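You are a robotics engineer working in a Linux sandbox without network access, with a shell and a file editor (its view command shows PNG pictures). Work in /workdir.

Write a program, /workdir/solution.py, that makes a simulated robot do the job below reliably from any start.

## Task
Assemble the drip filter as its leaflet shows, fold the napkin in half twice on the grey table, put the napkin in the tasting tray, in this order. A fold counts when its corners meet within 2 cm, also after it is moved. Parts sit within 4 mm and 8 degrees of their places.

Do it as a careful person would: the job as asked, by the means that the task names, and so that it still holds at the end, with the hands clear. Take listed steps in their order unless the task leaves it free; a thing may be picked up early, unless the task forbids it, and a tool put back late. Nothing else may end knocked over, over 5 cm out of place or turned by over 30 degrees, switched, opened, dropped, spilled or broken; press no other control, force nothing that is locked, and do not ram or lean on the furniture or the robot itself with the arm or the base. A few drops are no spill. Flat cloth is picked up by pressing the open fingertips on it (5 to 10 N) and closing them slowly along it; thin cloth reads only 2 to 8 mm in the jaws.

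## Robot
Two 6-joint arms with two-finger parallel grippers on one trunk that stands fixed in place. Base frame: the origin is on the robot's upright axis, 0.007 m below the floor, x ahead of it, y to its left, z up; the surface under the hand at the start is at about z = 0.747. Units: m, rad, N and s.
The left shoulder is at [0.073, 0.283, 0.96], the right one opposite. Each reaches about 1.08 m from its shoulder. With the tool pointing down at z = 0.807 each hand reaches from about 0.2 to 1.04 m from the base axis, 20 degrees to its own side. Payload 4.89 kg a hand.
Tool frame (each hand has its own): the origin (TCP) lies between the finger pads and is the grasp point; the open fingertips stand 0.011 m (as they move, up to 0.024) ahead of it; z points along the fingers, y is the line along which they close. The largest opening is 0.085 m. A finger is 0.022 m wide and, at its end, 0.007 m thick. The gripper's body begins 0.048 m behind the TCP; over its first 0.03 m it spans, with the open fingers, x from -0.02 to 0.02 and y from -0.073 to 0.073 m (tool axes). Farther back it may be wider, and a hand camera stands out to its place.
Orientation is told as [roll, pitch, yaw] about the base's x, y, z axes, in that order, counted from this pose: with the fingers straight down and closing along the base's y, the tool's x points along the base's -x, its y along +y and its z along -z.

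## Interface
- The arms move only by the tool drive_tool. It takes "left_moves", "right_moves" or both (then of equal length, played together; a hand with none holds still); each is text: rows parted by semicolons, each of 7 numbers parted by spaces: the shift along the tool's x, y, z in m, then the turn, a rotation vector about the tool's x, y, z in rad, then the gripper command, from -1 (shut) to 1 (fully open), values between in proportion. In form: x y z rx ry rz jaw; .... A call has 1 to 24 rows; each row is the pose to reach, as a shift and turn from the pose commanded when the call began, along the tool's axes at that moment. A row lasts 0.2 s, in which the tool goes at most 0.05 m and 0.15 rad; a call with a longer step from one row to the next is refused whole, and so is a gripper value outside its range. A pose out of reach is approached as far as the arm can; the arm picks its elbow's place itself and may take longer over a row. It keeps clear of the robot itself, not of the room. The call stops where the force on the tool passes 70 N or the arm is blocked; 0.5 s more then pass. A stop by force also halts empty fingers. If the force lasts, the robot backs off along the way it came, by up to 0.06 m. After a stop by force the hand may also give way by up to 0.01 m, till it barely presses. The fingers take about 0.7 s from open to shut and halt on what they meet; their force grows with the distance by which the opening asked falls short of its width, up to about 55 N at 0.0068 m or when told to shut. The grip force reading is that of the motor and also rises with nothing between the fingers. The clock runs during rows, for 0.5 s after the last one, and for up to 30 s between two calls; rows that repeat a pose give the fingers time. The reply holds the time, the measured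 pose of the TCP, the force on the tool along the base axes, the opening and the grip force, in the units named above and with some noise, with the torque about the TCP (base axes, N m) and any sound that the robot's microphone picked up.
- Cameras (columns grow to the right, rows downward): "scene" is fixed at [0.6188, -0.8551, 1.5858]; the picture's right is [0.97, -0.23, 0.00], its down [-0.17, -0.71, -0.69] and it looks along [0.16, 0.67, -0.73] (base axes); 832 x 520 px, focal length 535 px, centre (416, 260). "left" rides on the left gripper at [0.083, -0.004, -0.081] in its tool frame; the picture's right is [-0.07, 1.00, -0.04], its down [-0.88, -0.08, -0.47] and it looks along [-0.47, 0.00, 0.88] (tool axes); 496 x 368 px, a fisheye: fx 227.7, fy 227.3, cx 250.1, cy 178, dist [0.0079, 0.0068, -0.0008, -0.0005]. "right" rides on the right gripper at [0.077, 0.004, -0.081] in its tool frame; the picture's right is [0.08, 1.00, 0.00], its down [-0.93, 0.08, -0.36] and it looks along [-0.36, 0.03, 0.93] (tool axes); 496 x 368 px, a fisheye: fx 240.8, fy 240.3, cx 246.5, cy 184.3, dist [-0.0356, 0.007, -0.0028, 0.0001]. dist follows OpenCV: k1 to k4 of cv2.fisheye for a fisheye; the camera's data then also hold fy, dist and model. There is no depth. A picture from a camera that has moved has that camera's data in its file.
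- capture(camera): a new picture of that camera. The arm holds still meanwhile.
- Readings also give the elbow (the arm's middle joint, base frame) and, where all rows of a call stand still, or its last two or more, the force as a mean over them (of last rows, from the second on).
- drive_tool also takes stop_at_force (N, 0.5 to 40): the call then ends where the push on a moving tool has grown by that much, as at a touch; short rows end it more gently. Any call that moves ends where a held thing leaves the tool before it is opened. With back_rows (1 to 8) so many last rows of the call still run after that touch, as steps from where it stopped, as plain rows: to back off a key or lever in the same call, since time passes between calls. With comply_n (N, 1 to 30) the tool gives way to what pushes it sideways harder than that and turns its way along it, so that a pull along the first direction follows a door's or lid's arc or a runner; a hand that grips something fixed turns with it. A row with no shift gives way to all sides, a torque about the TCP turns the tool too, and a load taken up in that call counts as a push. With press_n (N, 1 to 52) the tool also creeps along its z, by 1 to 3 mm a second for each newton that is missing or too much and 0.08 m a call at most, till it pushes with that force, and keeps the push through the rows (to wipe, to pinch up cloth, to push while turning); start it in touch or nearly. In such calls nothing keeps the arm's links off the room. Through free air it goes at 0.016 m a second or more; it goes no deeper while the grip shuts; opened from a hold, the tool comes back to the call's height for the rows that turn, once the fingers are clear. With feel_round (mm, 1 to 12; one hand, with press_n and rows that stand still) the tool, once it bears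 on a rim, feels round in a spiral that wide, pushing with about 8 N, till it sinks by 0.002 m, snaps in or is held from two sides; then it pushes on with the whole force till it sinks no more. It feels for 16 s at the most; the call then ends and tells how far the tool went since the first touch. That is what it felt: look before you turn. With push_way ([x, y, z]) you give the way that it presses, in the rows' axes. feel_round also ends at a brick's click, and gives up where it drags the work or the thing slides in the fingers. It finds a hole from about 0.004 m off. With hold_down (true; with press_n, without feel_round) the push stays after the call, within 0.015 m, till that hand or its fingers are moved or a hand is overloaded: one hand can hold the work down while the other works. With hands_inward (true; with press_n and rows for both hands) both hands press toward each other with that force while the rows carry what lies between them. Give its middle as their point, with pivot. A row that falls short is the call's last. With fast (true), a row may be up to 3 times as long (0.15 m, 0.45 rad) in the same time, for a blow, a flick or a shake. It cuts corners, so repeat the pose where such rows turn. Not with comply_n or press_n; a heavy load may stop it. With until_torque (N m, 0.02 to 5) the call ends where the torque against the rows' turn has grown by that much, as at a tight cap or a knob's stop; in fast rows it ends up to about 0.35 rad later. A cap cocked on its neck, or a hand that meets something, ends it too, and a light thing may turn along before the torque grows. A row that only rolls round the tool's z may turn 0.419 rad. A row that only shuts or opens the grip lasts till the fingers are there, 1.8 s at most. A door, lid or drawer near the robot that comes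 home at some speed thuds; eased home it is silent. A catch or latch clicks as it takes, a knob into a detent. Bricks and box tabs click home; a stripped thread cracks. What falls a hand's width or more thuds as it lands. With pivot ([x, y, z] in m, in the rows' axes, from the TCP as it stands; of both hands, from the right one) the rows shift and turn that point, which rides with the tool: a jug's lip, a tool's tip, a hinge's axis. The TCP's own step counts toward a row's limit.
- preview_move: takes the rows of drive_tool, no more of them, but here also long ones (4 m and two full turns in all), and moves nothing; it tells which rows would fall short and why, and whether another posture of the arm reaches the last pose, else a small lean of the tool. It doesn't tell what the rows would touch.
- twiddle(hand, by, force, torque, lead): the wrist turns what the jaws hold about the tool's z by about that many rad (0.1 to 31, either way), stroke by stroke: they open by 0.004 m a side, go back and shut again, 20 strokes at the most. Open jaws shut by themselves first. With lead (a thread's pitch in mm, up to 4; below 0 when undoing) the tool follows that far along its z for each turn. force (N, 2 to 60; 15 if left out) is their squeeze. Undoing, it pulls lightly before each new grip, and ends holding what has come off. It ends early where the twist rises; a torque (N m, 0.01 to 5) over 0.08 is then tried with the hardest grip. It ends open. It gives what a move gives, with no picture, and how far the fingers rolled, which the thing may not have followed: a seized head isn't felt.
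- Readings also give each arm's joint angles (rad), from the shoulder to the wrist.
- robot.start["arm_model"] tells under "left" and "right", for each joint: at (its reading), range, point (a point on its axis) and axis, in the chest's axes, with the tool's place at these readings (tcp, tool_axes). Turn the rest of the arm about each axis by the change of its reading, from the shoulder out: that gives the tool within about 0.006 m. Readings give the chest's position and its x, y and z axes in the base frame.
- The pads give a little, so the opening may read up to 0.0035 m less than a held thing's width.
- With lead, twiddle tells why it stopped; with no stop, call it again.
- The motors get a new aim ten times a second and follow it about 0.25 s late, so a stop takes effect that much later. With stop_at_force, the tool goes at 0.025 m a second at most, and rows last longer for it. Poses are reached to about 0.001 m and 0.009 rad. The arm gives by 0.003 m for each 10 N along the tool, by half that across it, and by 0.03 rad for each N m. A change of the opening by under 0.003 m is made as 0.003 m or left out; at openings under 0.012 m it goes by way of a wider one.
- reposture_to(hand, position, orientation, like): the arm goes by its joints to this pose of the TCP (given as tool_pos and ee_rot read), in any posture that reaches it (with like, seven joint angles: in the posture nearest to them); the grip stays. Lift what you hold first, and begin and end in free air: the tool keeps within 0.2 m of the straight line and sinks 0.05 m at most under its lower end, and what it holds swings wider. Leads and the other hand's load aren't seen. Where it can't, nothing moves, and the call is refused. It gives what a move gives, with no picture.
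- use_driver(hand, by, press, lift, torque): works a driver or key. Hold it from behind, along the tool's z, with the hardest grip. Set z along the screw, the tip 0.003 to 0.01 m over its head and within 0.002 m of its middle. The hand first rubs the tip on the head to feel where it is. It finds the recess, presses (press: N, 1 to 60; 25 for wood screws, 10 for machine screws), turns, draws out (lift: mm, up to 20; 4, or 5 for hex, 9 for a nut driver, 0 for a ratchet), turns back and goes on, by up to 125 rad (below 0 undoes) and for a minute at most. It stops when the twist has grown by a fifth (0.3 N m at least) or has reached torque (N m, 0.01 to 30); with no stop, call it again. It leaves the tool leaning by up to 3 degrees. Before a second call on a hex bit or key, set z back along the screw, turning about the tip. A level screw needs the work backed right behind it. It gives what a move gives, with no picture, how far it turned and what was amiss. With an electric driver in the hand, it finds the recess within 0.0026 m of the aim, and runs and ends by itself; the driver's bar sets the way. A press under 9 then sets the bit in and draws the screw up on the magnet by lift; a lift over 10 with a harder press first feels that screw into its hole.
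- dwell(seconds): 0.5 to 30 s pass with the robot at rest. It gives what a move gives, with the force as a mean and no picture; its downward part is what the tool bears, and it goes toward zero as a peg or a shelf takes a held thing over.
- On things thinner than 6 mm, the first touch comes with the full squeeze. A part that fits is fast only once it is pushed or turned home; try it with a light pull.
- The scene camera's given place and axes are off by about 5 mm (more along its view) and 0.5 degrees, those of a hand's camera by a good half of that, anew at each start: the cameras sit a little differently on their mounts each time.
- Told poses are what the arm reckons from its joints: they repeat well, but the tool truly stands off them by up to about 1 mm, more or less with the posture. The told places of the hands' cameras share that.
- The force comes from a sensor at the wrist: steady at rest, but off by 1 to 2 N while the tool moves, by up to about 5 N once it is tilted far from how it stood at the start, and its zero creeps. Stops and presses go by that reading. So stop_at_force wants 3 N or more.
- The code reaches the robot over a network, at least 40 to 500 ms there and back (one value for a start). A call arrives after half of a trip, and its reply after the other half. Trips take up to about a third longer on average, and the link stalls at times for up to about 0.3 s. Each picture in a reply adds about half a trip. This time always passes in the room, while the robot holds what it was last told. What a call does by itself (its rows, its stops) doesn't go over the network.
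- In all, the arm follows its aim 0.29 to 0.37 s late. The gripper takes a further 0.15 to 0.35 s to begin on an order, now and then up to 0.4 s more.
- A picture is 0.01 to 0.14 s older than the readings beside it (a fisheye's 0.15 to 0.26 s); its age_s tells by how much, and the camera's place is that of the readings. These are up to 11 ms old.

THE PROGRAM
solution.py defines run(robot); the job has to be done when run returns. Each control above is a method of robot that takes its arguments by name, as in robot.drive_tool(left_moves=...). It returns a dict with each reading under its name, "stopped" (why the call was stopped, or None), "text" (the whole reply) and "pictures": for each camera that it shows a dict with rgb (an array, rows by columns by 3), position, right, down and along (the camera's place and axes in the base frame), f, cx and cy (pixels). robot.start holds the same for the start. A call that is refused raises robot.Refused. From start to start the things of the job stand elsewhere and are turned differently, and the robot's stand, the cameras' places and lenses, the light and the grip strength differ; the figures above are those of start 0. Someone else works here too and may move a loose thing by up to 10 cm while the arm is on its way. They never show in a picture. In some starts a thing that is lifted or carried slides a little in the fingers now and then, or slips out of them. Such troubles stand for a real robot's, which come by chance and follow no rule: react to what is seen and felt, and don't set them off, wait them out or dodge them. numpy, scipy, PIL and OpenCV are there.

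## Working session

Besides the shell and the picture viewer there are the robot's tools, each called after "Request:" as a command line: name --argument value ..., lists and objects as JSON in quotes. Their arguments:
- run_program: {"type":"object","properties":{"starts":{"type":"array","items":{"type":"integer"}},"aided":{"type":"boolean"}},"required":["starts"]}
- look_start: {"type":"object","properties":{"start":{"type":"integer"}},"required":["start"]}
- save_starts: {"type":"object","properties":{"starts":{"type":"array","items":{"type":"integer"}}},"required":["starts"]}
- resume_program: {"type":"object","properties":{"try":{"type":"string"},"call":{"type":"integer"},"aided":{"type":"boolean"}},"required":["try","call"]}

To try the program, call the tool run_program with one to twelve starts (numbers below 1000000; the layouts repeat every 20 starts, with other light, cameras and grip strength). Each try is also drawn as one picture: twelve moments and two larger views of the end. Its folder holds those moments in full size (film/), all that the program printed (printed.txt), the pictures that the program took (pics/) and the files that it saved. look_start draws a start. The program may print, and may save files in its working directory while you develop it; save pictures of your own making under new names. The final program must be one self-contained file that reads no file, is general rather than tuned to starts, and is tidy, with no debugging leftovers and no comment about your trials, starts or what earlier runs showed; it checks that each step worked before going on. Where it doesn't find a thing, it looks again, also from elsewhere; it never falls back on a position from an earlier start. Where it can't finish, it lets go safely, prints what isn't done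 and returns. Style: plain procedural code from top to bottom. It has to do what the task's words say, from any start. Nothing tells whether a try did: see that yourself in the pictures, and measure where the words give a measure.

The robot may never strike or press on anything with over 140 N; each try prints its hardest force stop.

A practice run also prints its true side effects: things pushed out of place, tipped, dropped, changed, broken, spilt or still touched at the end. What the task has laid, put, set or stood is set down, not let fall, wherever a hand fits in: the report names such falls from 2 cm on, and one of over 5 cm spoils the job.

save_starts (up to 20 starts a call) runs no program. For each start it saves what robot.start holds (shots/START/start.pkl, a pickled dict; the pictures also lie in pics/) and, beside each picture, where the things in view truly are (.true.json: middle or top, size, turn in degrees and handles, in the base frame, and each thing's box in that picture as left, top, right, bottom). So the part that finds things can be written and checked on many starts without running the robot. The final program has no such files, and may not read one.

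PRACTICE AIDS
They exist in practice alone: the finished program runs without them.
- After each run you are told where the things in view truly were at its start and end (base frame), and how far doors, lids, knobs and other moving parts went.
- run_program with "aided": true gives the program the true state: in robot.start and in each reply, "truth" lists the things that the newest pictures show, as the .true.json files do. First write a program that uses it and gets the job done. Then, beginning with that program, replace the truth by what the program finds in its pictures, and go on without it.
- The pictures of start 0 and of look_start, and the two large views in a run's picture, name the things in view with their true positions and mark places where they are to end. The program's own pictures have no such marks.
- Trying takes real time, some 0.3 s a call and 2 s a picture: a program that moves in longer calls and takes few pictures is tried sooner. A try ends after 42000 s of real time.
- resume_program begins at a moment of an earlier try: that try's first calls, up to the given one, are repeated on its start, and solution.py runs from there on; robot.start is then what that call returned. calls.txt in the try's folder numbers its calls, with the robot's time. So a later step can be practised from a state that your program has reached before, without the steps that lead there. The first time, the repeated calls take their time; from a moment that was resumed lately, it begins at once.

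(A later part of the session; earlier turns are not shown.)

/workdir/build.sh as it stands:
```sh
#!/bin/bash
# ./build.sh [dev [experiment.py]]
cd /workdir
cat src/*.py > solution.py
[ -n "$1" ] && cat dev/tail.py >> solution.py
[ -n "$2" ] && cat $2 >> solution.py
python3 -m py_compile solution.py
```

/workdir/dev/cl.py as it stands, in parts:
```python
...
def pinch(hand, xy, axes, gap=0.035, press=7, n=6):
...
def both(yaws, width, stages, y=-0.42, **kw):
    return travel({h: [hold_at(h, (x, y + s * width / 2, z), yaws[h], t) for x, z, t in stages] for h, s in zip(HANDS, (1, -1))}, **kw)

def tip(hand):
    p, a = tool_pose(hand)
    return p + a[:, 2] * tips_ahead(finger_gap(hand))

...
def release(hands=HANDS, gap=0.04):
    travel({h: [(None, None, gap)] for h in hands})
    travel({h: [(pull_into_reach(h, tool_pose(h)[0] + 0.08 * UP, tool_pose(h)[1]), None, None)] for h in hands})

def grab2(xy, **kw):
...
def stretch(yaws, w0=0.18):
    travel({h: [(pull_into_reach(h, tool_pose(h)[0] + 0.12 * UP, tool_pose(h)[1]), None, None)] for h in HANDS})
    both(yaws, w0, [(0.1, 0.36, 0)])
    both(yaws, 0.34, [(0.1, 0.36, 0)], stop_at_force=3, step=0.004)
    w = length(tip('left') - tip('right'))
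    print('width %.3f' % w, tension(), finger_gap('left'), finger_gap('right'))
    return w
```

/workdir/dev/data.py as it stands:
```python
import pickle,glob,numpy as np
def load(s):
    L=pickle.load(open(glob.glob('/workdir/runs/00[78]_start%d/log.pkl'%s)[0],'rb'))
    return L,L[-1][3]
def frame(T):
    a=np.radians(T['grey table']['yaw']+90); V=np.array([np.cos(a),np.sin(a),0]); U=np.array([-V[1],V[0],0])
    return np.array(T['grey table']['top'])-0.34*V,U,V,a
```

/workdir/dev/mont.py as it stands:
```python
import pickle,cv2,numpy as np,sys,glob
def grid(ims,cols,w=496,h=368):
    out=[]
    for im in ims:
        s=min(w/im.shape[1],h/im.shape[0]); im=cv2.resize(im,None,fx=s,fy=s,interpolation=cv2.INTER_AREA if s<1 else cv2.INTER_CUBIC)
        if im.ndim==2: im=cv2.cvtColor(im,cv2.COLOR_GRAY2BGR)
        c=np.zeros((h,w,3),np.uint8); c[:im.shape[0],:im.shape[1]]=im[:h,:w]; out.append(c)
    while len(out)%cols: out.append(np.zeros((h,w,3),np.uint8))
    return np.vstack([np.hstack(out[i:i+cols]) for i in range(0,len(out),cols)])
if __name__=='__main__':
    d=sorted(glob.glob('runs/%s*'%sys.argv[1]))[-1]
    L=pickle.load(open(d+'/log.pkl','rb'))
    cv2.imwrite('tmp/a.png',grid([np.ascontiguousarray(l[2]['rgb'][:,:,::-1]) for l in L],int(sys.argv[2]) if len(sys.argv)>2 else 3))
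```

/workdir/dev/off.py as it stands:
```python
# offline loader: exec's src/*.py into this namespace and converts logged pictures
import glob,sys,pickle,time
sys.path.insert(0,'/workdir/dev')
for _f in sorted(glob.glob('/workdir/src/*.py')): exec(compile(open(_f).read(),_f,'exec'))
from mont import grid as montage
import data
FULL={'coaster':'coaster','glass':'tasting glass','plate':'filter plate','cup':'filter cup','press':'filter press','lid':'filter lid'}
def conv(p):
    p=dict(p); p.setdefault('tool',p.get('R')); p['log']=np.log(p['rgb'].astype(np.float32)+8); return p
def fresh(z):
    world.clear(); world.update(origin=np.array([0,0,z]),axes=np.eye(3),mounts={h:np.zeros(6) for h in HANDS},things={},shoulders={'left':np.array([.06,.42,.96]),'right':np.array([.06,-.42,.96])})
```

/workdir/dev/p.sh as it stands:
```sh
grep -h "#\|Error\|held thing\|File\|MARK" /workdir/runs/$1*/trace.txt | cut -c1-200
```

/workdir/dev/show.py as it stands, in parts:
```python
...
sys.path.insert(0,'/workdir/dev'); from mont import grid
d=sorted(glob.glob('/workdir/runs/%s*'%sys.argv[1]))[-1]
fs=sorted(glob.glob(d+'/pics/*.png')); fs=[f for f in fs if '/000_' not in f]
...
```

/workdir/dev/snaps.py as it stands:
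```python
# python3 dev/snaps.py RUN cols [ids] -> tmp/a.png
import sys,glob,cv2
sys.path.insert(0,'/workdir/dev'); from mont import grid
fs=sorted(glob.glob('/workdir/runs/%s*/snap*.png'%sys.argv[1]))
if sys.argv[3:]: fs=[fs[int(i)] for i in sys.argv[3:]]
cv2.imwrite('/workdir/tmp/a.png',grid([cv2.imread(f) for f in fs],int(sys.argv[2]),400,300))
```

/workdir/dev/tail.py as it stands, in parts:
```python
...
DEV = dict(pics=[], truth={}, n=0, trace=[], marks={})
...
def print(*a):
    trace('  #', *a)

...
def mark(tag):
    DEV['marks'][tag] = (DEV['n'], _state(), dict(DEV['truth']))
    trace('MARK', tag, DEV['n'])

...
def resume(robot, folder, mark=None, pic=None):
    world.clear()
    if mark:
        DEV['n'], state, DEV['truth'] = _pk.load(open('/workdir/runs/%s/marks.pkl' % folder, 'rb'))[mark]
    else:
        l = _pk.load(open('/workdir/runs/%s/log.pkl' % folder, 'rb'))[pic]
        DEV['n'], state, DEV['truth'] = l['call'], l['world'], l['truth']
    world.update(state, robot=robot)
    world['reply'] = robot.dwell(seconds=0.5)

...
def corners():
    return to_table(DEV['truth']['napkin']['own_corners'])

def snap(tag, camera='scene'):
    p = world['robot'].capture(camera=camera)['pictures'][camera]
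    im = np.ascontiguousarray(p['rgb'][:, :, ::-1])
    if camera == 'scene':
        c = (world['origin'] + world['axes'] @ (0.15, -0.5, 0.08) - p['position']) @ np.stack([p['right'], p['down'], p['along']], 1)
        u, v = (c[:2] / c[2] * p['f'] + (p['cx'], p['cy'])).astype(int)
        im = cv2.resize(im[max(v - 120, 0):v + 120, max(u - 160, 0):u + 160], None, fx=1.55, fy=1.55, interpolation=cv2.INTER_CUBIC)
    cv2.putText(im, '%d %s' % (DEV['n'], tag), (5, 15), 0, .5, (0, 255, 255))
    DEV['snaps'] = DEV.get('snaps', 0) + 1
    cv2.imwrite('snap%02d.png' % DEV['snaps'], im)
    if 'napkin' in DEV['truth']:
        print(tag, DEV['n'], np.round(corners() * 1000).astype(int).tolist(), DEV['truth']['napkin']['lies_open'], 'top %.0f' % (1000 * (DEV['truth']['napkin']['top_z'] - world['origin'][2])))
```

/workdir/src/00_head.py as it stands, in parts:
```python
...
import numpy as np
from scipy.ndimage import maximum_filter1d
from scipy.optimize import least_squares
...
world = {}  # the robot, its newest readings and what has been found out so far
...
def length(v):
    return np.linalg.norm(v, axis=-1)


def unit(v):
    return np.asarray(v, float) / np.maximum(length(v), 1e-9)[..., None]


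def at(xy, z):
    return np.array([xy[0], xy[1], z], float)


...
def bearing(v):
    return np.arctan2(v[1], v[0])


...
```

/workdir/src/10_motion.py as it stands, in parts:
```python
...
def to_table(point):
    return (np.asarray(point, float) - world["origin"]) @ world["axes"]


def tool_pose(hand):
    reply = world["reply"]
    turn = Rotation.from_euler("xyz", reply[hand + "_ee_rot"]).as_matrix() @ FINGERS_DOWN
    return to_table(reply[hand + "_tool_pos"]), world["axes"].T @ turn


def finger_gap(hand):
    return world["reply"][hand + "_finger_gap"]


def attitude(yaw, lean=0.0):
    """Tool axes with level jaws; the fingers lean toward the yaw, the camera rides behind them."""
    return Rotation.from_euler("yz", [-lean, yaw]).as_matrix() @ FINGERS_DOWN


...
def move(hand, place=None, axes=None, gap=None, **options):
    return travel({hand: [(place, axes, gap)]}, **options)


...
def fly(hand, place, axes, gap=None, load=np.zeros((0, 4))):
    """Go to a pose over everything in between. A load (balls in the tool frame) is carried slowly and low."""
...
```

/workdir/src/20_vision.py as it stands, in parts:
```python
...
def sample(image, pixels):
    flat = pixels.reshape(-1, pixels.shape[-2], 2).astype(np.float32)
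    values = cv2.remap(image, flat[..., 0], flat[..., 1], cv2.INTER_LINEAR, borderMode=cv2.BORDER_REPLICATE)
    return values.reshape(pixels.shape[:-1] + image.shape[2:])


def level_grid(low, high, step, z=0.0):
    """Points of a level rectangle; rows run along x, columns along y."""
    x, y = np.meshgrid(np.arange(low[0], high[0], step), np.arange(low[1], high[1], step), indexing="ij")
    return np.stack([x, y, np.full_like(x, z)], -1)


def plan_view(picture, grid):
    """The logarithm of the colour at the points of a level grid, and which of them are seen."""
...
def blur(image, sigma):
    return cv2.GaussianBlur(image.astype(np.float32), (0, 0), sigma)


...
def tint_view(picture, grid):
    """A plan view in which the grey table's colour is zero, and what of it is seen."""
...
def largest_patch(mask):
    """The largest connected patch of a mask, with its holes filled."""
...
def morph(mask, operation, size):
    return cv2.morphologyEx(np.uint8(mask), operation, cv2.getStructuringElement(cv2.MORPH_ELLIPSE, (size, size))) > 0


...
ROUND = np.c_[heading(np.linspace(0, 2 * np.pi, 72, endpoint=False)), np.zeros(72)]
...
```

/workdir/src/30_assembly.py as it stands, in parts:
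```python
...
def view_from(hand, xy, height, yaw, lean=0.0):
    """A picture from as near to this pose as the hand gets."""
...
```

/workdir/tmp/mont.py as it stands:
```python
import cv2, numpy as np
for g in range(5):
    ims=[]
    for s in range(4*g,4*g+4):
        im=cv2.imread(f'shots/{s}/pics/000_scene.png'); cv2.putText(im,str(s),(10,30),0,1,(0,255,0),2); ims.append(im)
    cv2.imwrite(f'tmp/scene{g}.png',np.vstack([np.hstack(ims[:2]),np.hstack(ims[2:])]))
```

View /workdir/tmp/a.png

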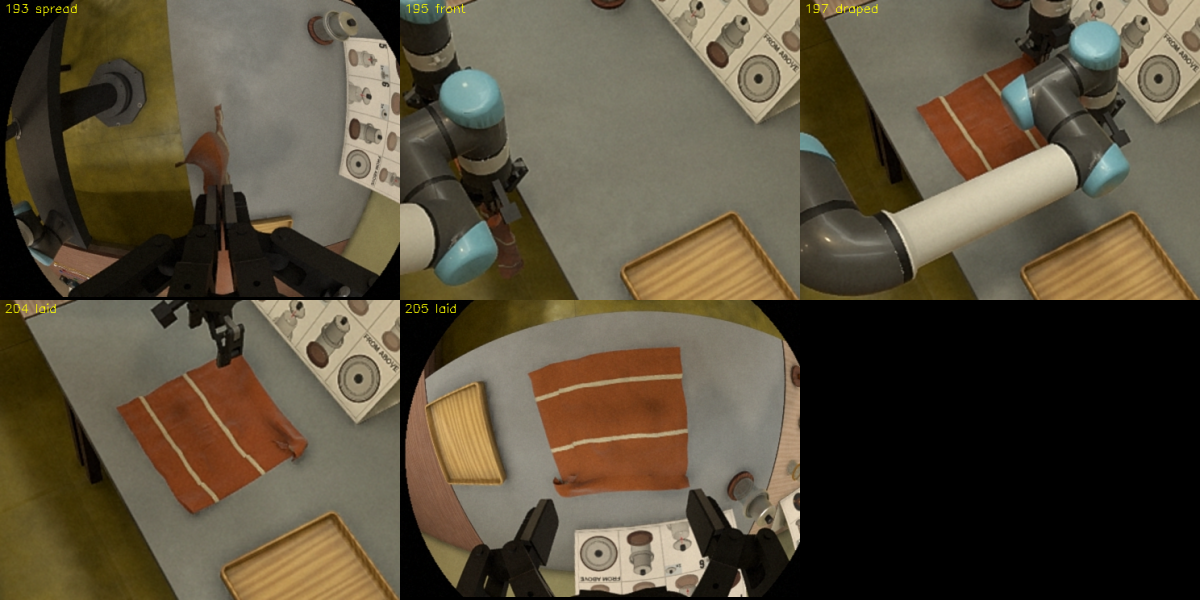

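```bash
cd /workdir && python3 - <<'E'
import re
s=open('dev/tail.py').read()
s=s.replace("def snap(tag, camera='scene'):","def snap(tag, camera='scene', zoom=False, quiet=False):")
s=s.replace("    cv2.putText(im, '%d %s' % (DEV['n'], tag)","    if zoom:\n        im = cv2.resize(im[120:300, 130:370], None, fx=2, fy=2, interpolation=cv2.INTER_CUBIC)\n    cv2.putText(im, '%d %s' % (DEV['n'], tag)")
s=s.replace("    if 'napkin' in DEV['truth']:","    if 'napkin' in DEV['truth'] and not quiet:")
open('dev/tail.py','w').write(s)
E
cat dev/cl.py - > dev/e8.py <<'E'

def experiment(robot):
    resume(robot, '018_start20', mark='end')
    h = 'left'
    for gap, dx, dy in ((0.02, 0.019, 0.011), (0.012, 0.014, 0.011), (0.025, 0.006, 0.011), (0.03, 0.024, 0.011)):
        c = corners()[1]
        xy = c[:2] + (dx, -dy)
        axes = attitude(-np.pi / 2)
        pinch(h, xy, axes, gap=gap)
        tag = '%.3f %.3f' % (gap, dx)
        snap(tag, h, True, True)
        print(tag, 'corner-tip', 1000 * (corners()[1] - tip(h)))
        move(h, tool_pose(h)[0] + (0.01, 0, 0.04))
        snap('up', h, True, True)
        print('   up', 1000 * (corners()[1] - tip(h)), finger_gap(h))
        move(h, tool_pose(h)[0] + (-0.02, 0.003, -0.036))
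        release([h], 0.03)
        snap('rel', h, True, True)
        print('   rel', 1000 * (corners()[1] - c))
E
./build.sh dev dev/e8.py
```

```text
(no output)
```

Request:
resume_program --try "018_start20" --call 205 --aided true

```text
start 20: the program ran to its end; ended at 427 s after 45 calls; force stops 0; side effects: none; picture: runs/019_start20/film.png
truly, at the start (base frame, m): coaster middle [0.932, 0.117, 0.753], turned -28.0 degrees; tasting glass middle [0.859, 0.391, 0.785], turned -75.0 degrees; filter plate middle [0.64, 0.238, 0.755], turned 139.0 degrees; filter cup middle [0.915, 0.199, 0.771], turned -176.0 degrees; filter press middle [0.691, 0.343, 0.766], turned 3.0 degrees; filter lid middle [0.594, 0.333, 0.76], turned 37.0 degrees; napkin middle [0.814, -0.053, 0.763], its own corners [[0.787, -0.008, 0.748], [0.835, 0.042, 0.764], [0.899, -0.027, 0.749], [0.724, -0.156, 0.748]], 31% lying open; grey table top [0.942, -0.001, 0.747], turned -78.0 degrees; tasting tray top [0.867, -0.36, 0.752], turned -78.0 degrees; tower lid middle [0.572, 0.465, 0.761], turned -71.0 degrees; drip spreader middle [0.684, 0.545, 0.756], turned -84.0 degrees; water vessel middle [0.606, 0.595, 0.787], turned -111.0 degrees; coffee cylinder middle [0.828, 0.562, 0.776], turned -54.0 degrees
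truly, at the end (base frame, m): coaster middle [0.902, 0.35, 0.753], turned 8.0 degrees; tasting glass middle [0.901, 0.35, 0.79], turned -77.0 degrees; filter plate middle [0.901, 0.351, 0.83], turned 150.0 degrees; filter cup middle [0.9, 0.35, 0.854], turned -166.0 degrees; filter lid middle [0.9, 0.35, 0.886], turned 42.0 degrees; napkin middle [0.809, 0.013, 0.75], its own corners [[0.856, 0.187, 0.77], [0.622, 0.104, 0.748], [0.688, -0.111, 0.749], [0.914, -0.088, 0.754]], 69% lying open; grey table top [0.942, -0.001, 0.747], turned -78.0 degrees; tasting tray top [0.867, -0.36, 0.752], turned -78.0 degrees
```

```bash
cd /workdir; bash dev/p.sh 019; python3 dev/snaps.py 019 3
```

```text
  # left touch 0.5 gap 0.0
  # 0.020 0.019 corner-tip [-13.3573  12.2314  -0.3205]
  #    up [-27.6294  10.0172 -36.2204] 0.0
  #    rel [ 1.742  -1.4019  0.    ]
  # left touch 0.3 gap 0.0
  # 0.012 0.014 corner-tip [-12.6232   9.4865  -0.12  ]
  #    up [-25.7251   8.6419 -36.12  ] 0.0
  #    rel [-0.2124 -0.9772  0.    ]
  # left touch 0.4 gap 0.0
  # 0.025 0.006 corner-tip [-12.7312  12.3221   0.5802]
  #    up [-22.4217  10.1994 -36.2197] 0.0
  #    rel [-6.2879 -0.6802  0.    ]
  # left touch 0.5 gap 1.6
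  # 0.030 0.024 corner-tip [-9.7151 12.0757 -0.355 ]
  #    up [-11.4198   5.9771  -6.3551] 0.0016
  #    rel [-8.7947  1.9113  0.    ]
MARK end 250
```

View /workdir/tmp/a.png

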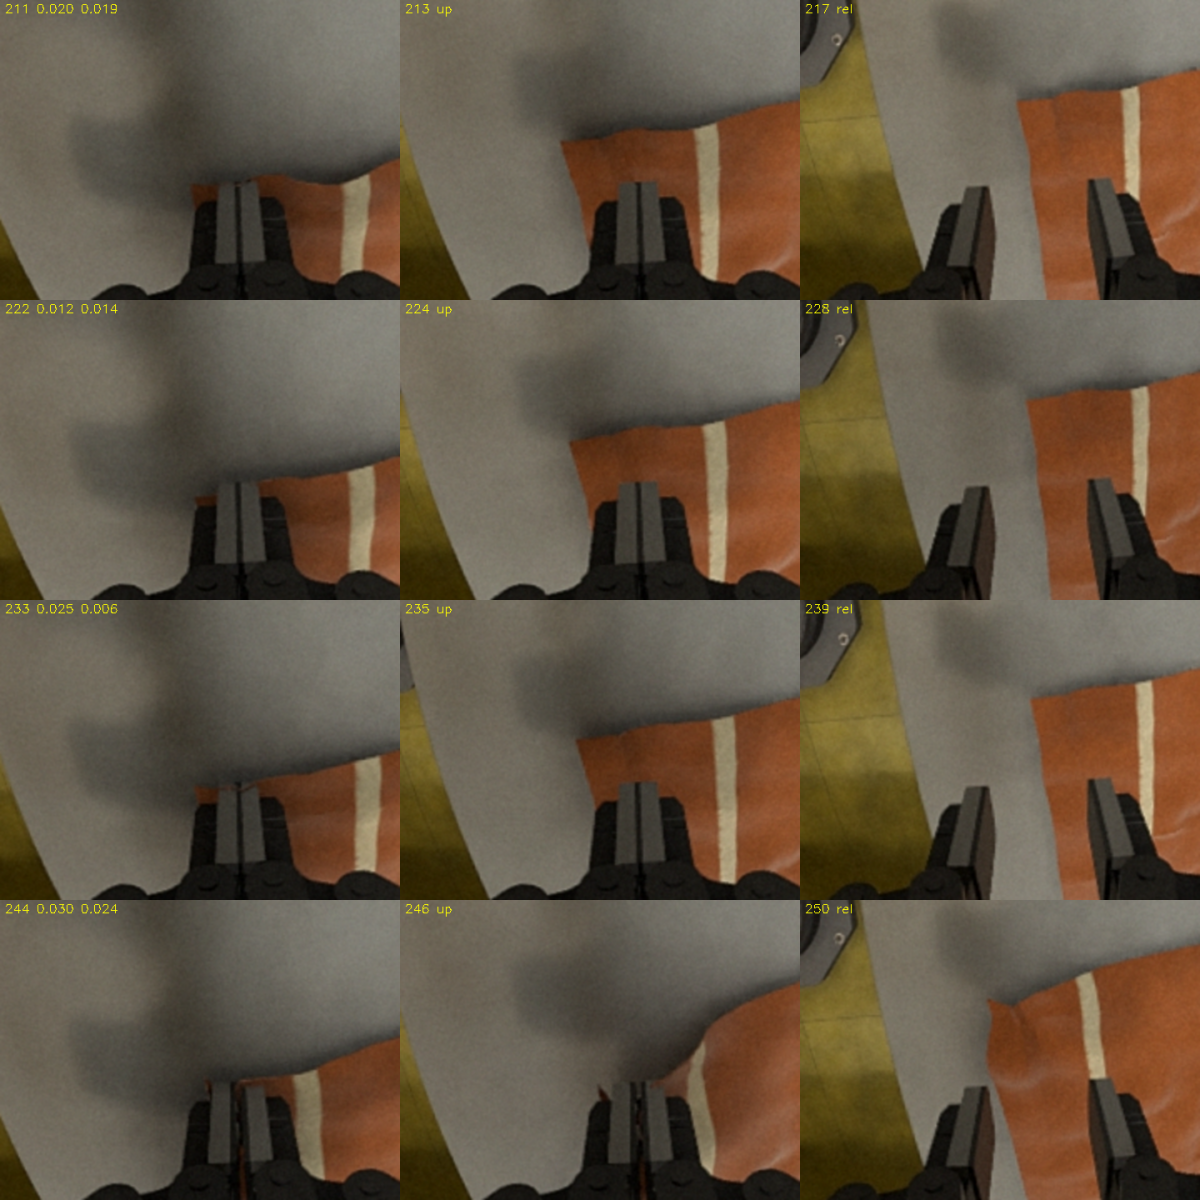

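```bash
cd /workdir
cat >> dev/cl.py <<'E'

def drape(yaws, w, end):
    both(yaws, w, [(0.1, 0.36, 0), (-0.06, 0.36, 0), (-0.06, 0.1, 0)])
    both(yaws, w, [(0.05, 0.04, 0)] + end, step=0.03)

def edge_grips(c, kl, kr, inward):
    along = unit((c[kr] - c[kl])[:2]); n = np.array([-along[1], along[0]]); n *= np.sign(n @ inward)
    return dict(left=c[kl][:2] + 0.012 * along + 0.025 * n, right=c[kr][:2] - 0.012 * along + 0.025 * n)
E
cat dev/cl.py - > dev/e8.py <<'E'

def experiment(robot):
    resume(robot, '019_start20', mark='end')
    c = corners()
    xy = edge_grips(c, 1, 2, (1, 0)); xy['right'] = xy['right'] + (0.003, -0.033)
    yaws = grab2(xy, gap=0.031)
    w = stretch(yaws) - 0.012
    drape(yaws, w, [(0.34, 0.03, 0), (0.35, 0.012, 0)])
    release(['right'])
    fly('right', at((0.08, -0.36), 0.13), attitude(0), 0.085)
    snap('draped', 'right')
    c = corners()
    xy = edge_grips(c, 1, 0, (0, -1))
    pinch('right', xy['right'], attitude(bearing(c[1] - c[0])), gap=0.031)
    yaws = dict(left=0.0, right=np.pi / 2)
    w = stretch(yaws) - 0.012
    snap('hang', 'right')
    drape(yaws, w, [(0.34, 0.03, 0), (0.35, 0.012, 0)])
    release()
    view_from('left', (0.2, -0.42), 0.27, 0.0)
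    snap('laid'); snap('laid', 'left')
    mark('flat')
    c = corners()
    kl, kr = sorted(np.argsort(c[:, 0])[:2], key=lambda k: -c[k, 1])
    yaws = grab2(edge_grips(c, kl, kr, (1, 0)), gap=0.031)
    w = stretch(yaws) - 0.008
    drape(yaws, w, [(0.2, 0.17, 0)])
    snap('half', 'left'); snap('half', 'right')
    mark('half')
E
./build.sh dev dev/e8.py
```

```text
(no output)
```

Request:
resume_program --try "019_start20" --call 250 --aided true

```text
start 20: the program ran to its end; ended at 476 s after 22 calls; force stops 0; side effects: napkin is still touched; picture: runs/020_start20/film.png
truly, at the start (base frame, m): coaster middle [0.932, 0.117, 0.753], turned -28.0 degrees; tasting glass middle [0.859, 0.391, 0.785], turned -75.0 degrees; filter plate middle [0.64, 0.238, 0.755], turned 139.0 degrees; filter cup middle [0.915, 0.199, 0.771], turned -176.0 degrees; filter press middle [0.691, 0.343, 0.766], turned 3.0 degrees; filter lid middle [0.594, 0.333, 0.76], turned 37.0 degrees; napkin middle [0.814, -0.053, 0.763], its own corners [[0.787, -0.008, 0.748], [0.835, 0.042, 0.764], [0.899, -0.027, 0.749], [0.724, -0.156, 0.748]], 31% lying open; grey table top [0.942, -0.001, 0.747], turned -78.0 degrees; tasting tray top [0.867, -0.36, 0.752], turned -78.0 degrees; tower lid middle [0.572, 0.465, 0.761], turned -71.0 degrees; drip spreader middle [0.684, 0.545, 0.756], turned -84.0 degrees; water vessel middle [0.606, 0.595, 0.787], turned -111.0 degrees; coffee cylinder middle [0.828, 0.562, 0.776], turned -54.0 degrees
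truly, at the end (base frame, m): coaster middle [0.902, 0.35, 0.753], turned 8.0 degrees; tasting glass middle [0.901, 0.35, 0.79], turned -77.0 degrees; filter plate middle [0.901, 0.351, 0.83], turned 150.0 degrees; napkin middle [0.72, 0.149, 0.75], its own corners [[0.67, 0.34, 0.76], [0.881, 0.214, 0.749], [0.754, 0.091, 0.754], [0.557, 0.085, 0.692]], 71% lying open; grey table top [0.942, -0.001, 0.747], turned -78.0 degrees; tasting tray top [0.867, -0.36, 0.752], turned -78.0 degrees; drip filter leaflet middle [1.123, 0.179, 0.881], turned -76.0 degrees; tower lid middle [0.572, 0.465, 0.761], turned -71.0 degrees; drip spreader middle [0.684, 0.545, 0.756], turned -84.0 degrees; water vessel middle [0.606, 0.595, 0.787], turned -111.0 degrees; coffee cylinder middle [0.828, 0.562, 0.776], turned -54.0 degrees; ceramic filter middle [0.678, 0.619, 0.786], turned -95.0 degrees; drip flask middle [0.797, 0.647, 0.779], turned -123.0 degrees; tower pillar middle [0.589, 0.68, 0.778], turned -99.0 degrees
RuntimeError: the right arm was held up: None
```

```bash
cd /workdir; bash dev/p.sh 020; python3 dev/snaps.py 020 3
```

```text
  # right touch 1.7 gap 0.0
  # left touch 0.6 gap 2.0
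  # width 0.339 0.01700391084621741 0.002 0.0
  # draped 271 [[160, -81, 13], [340, -248, 2], [190, -342, 7], [-4, -306, -55]] 0.71 top 28
  File "solution.py", line 968, in run
  File "solution.py", line 1091, in experiment
  File "solution.py", line 1019, in pinch
  File "solution.py", line 241, in fly
  File "solution.py", line 23, in need
    raise RuntimeError(complaint)
RuntimeError: the right arm was held up: None
MARK end 272
```

View /workdir/tmp/a.png

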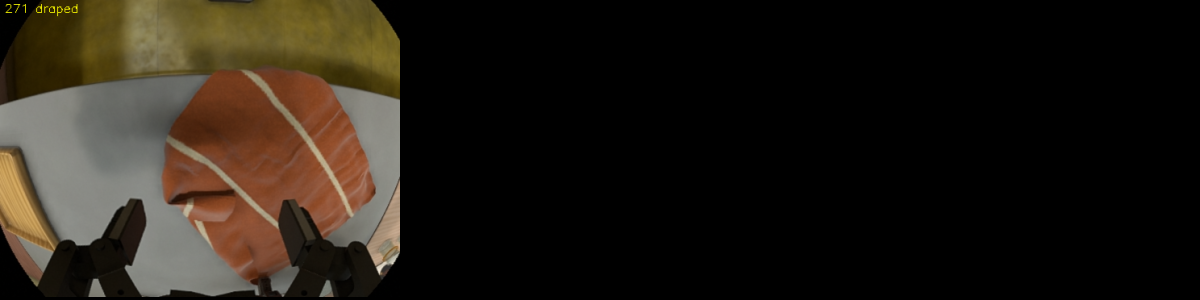

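```bash
cd /workdir && cat > src/40_napkin.py <<'E'
# ---------------------------------------------------------------- seeing the napkin

def napkin_view(picture, low=(-0.05, -0.8), high=(0.5, -0.05), step=0.0015):
    """The napkin on a level grid: where it lies, how bright its stripes are there, and what is in view."""
    grid = level_grid(low, high, step, 0.002)
    view, seen = tint_view(picture, grid)
    red = blur(view @ (1, -1, 0), 0.8)
    core = largest_patch(morph(morph(seen & (red > 0.36), cv2.MORPH_CLOSE, int(0.014 / step) | 1), cv2.MORPH_OPEN, 5))
    level = np.median(red[core]) if core.any() else 1.0
    body = seen & (red > 0.5 * level) & morph(core, cv2.MORPH_DILATE, int(0.012 / step) | 1)
    cloth = largest_patch(morph(body, cv2.MORPH_CLOSE, int(0.024 / step) | 1))
    green = np.where(cloth, view[..., 1], np.median(view[..., 1][core]) if core.any() else 0)
    stripes = cv2.morphologyEx(blur(green, 0.8), cv2.MORPH_TOPHAT, np.ones((int(0.02 / step),) * 2))
    return dict(grid=grid, step=step, cloth=cloth, seen=seen, stripes=stripes * np.clip(1 - red / level, 0, 1))


def read_off(sheet, layer, points):
    """A layer of a napkin view at these points of the table."""
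    return sample(np.float32(sheet[layer]), ((points - sheet["grid"][0, 0, :2]) / sheet["step"])[..., ::-1])


def outline(sheet):
    """The napkin's outline as points 1 mm apart."""
    rim = max(cv2.findContours(np.uint8(sheet["cloth"]), cv2.RETR_EXTERNAL, cv2.CHAIN_APPROX_NONE)[0], key=len)[:, 0]
    points = gaussian_filter1d(sheet["grid"][rim[:, 1], rim[:, 0], :2], 1.0, 0, mode="wrap")
    run = np.r_[0, np.cumsum(length(np.diff(points, axis=0)))]
    return np.stack([np.interp(np.arange(0, run[-1], 0.001), run, points[:, k]) for k in (0, 1)], 1)


def find_corners(sheet):
    """The outline's corners in turn: tip, the two sides' directions, and how much each looks like one of the napkin's own.

    Those are square, and a stripe runs beside one of their sides, a sixth of the napkin's length away.
    """
    points, corners = outline(sheet), []
    sharpness = (unit(np.roll(points, 25, 0) - points) * unit(np.roll(points, -25, 0) - points)).sum(1)
    for i in np.flatnonzero((sharpness > -0.75) & (sharpness == maximum_filter1d(sharpness, 41, mode="wrap"))):
        sides = [points[(i + way * np.arange(6, 42)) % len(points)] for way in (-1, 1)]
        ways = np.array([unit(side[18:].mean(0) - side[:18].mean(0)) for side in sides])
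        if np.linalg.det(ways) > -0.2 or read_off(sheet, "seen", points[i] + 0.008 * ROUND[::6, :2]).min() < 1:
            continue
        tip = sides[0].mean(0) + ways[0] * np.linalg.solve(ways.T, sides[1].mean(0) - sides[0].mean(0))[0]
        tip = tip if length(tip - points[i]) < 0.008 else points[i]
        marks = []
        for across, along in (ways, ways[::-1]):
            patch = tip + np.arange(0.01, 0.09, 0.001)[:, None, None] * across + np.arange(0.006, 0.045, 0.003)[:, None] * along
            stripes = np.minimum(read_off(sheet, "stripes", patch) / 0.25, 1)
            marks.append(stripes[34:52].max(0).mean() - stripes[:27].max(0).mean() - 0.5 * stripes[60:].max(0).mean())
        square = np.exp(-(ways[0] @ ways[1] / 0.4) ** 2)
        corners.append(dict(tip=tip, ways=ways, run=0.001 * i, own=square * (0.3 + 0.7 * max(*marks, 0)), stripe=np.argmax(marks)))
    return corners


E
sed -i 's/from scipy.ndimage import maximum_filter1d/from scipy.ndimage import gaussian_filter1d, maximum_filter1d/' src/00_head.py
cat >> dev/off.py <<'E'
def logged(run):
    return pickle.load(open(sorted(glob.glob('/workdir/runs/%s*'%run))[-1]+'/log.pkl','rb'))
def use(l):
    world.clear(); world.update(l['world']); return conv(l['pic'])
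def draw(p,sh,cs,truth=None,tag=''):
    g=sh['grid']; v,seen=plan_view(p,g)
    im=np.uint8(np.clip(np.exp(v)-8,0,255)*(0.5+0.5*seen[...,None]))[...,::-1].copy()
    im[...,0]=np.maximum(im[...,0],np.uint8(np.clip(sh['stripes']/.25,0,1)*255))
    k=sh['step']/0.0013*max(1,0.5/(g.shape[0]*sh['step'])); im=cv2.resize(im[::-1,::-1],None,fx=k,fy=k)
    px=lambda q:tuple(int(x) for x in ((g[-1,-1,:2]-q[:2])/sh['step']*k+k/2)[::-1])
    if sh['cloth'].any():
        for q in outline(sh)[::4]: cv2.circle(im,px(q),0,(0,0,0))
    for c in cs:
        for w in c['ways']: cv2.line(im,px(c['tip']),px(c['tip']+.025*w),(0,255,255))
        cv2.putText(im,'%.2f'%c['own'],px(c['tip']),0,.45,(255,255,255))
    if truth and 'napkin' in truth:
        for q in to_table(truth['napkin']['own_corners']): cv2.circle(im,px(q),3,(0,255,0))
    cv2.putText(im,tag,(3,12),0,.5,(0,255,255)); return im
E
cat > tmp/n2.py <<'E'
exec(open('dev/off.py').read())
ims=[]
for r,i in (('017',0),('017',1),('018',0)):
    l=logged(r)[i]; p=use(l); t=time.time(); sh=napkin_view(p); cs=find_corners(sh); print(time.time()-t); ims.append(draw(p,sh,cs,l['truth'],r))
for r in ('015_start21','015_start24','015_start29','015_start31','015_start35','012_start38'):
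    l=[l for l in logged(r) if 'survey_views' in l['where']][0]; p=use(l); sh=napkin_view(p); ims.append(draw(p,sh,find_corners(sh),l['truth'],r))
cv2.imwrite('tmp/a.png',montage(ims,3,520,380))
E
python3 tmp/n2.py
```

```text
0.03297090530395508
0.017583131790161133
0.017772436141967773
```

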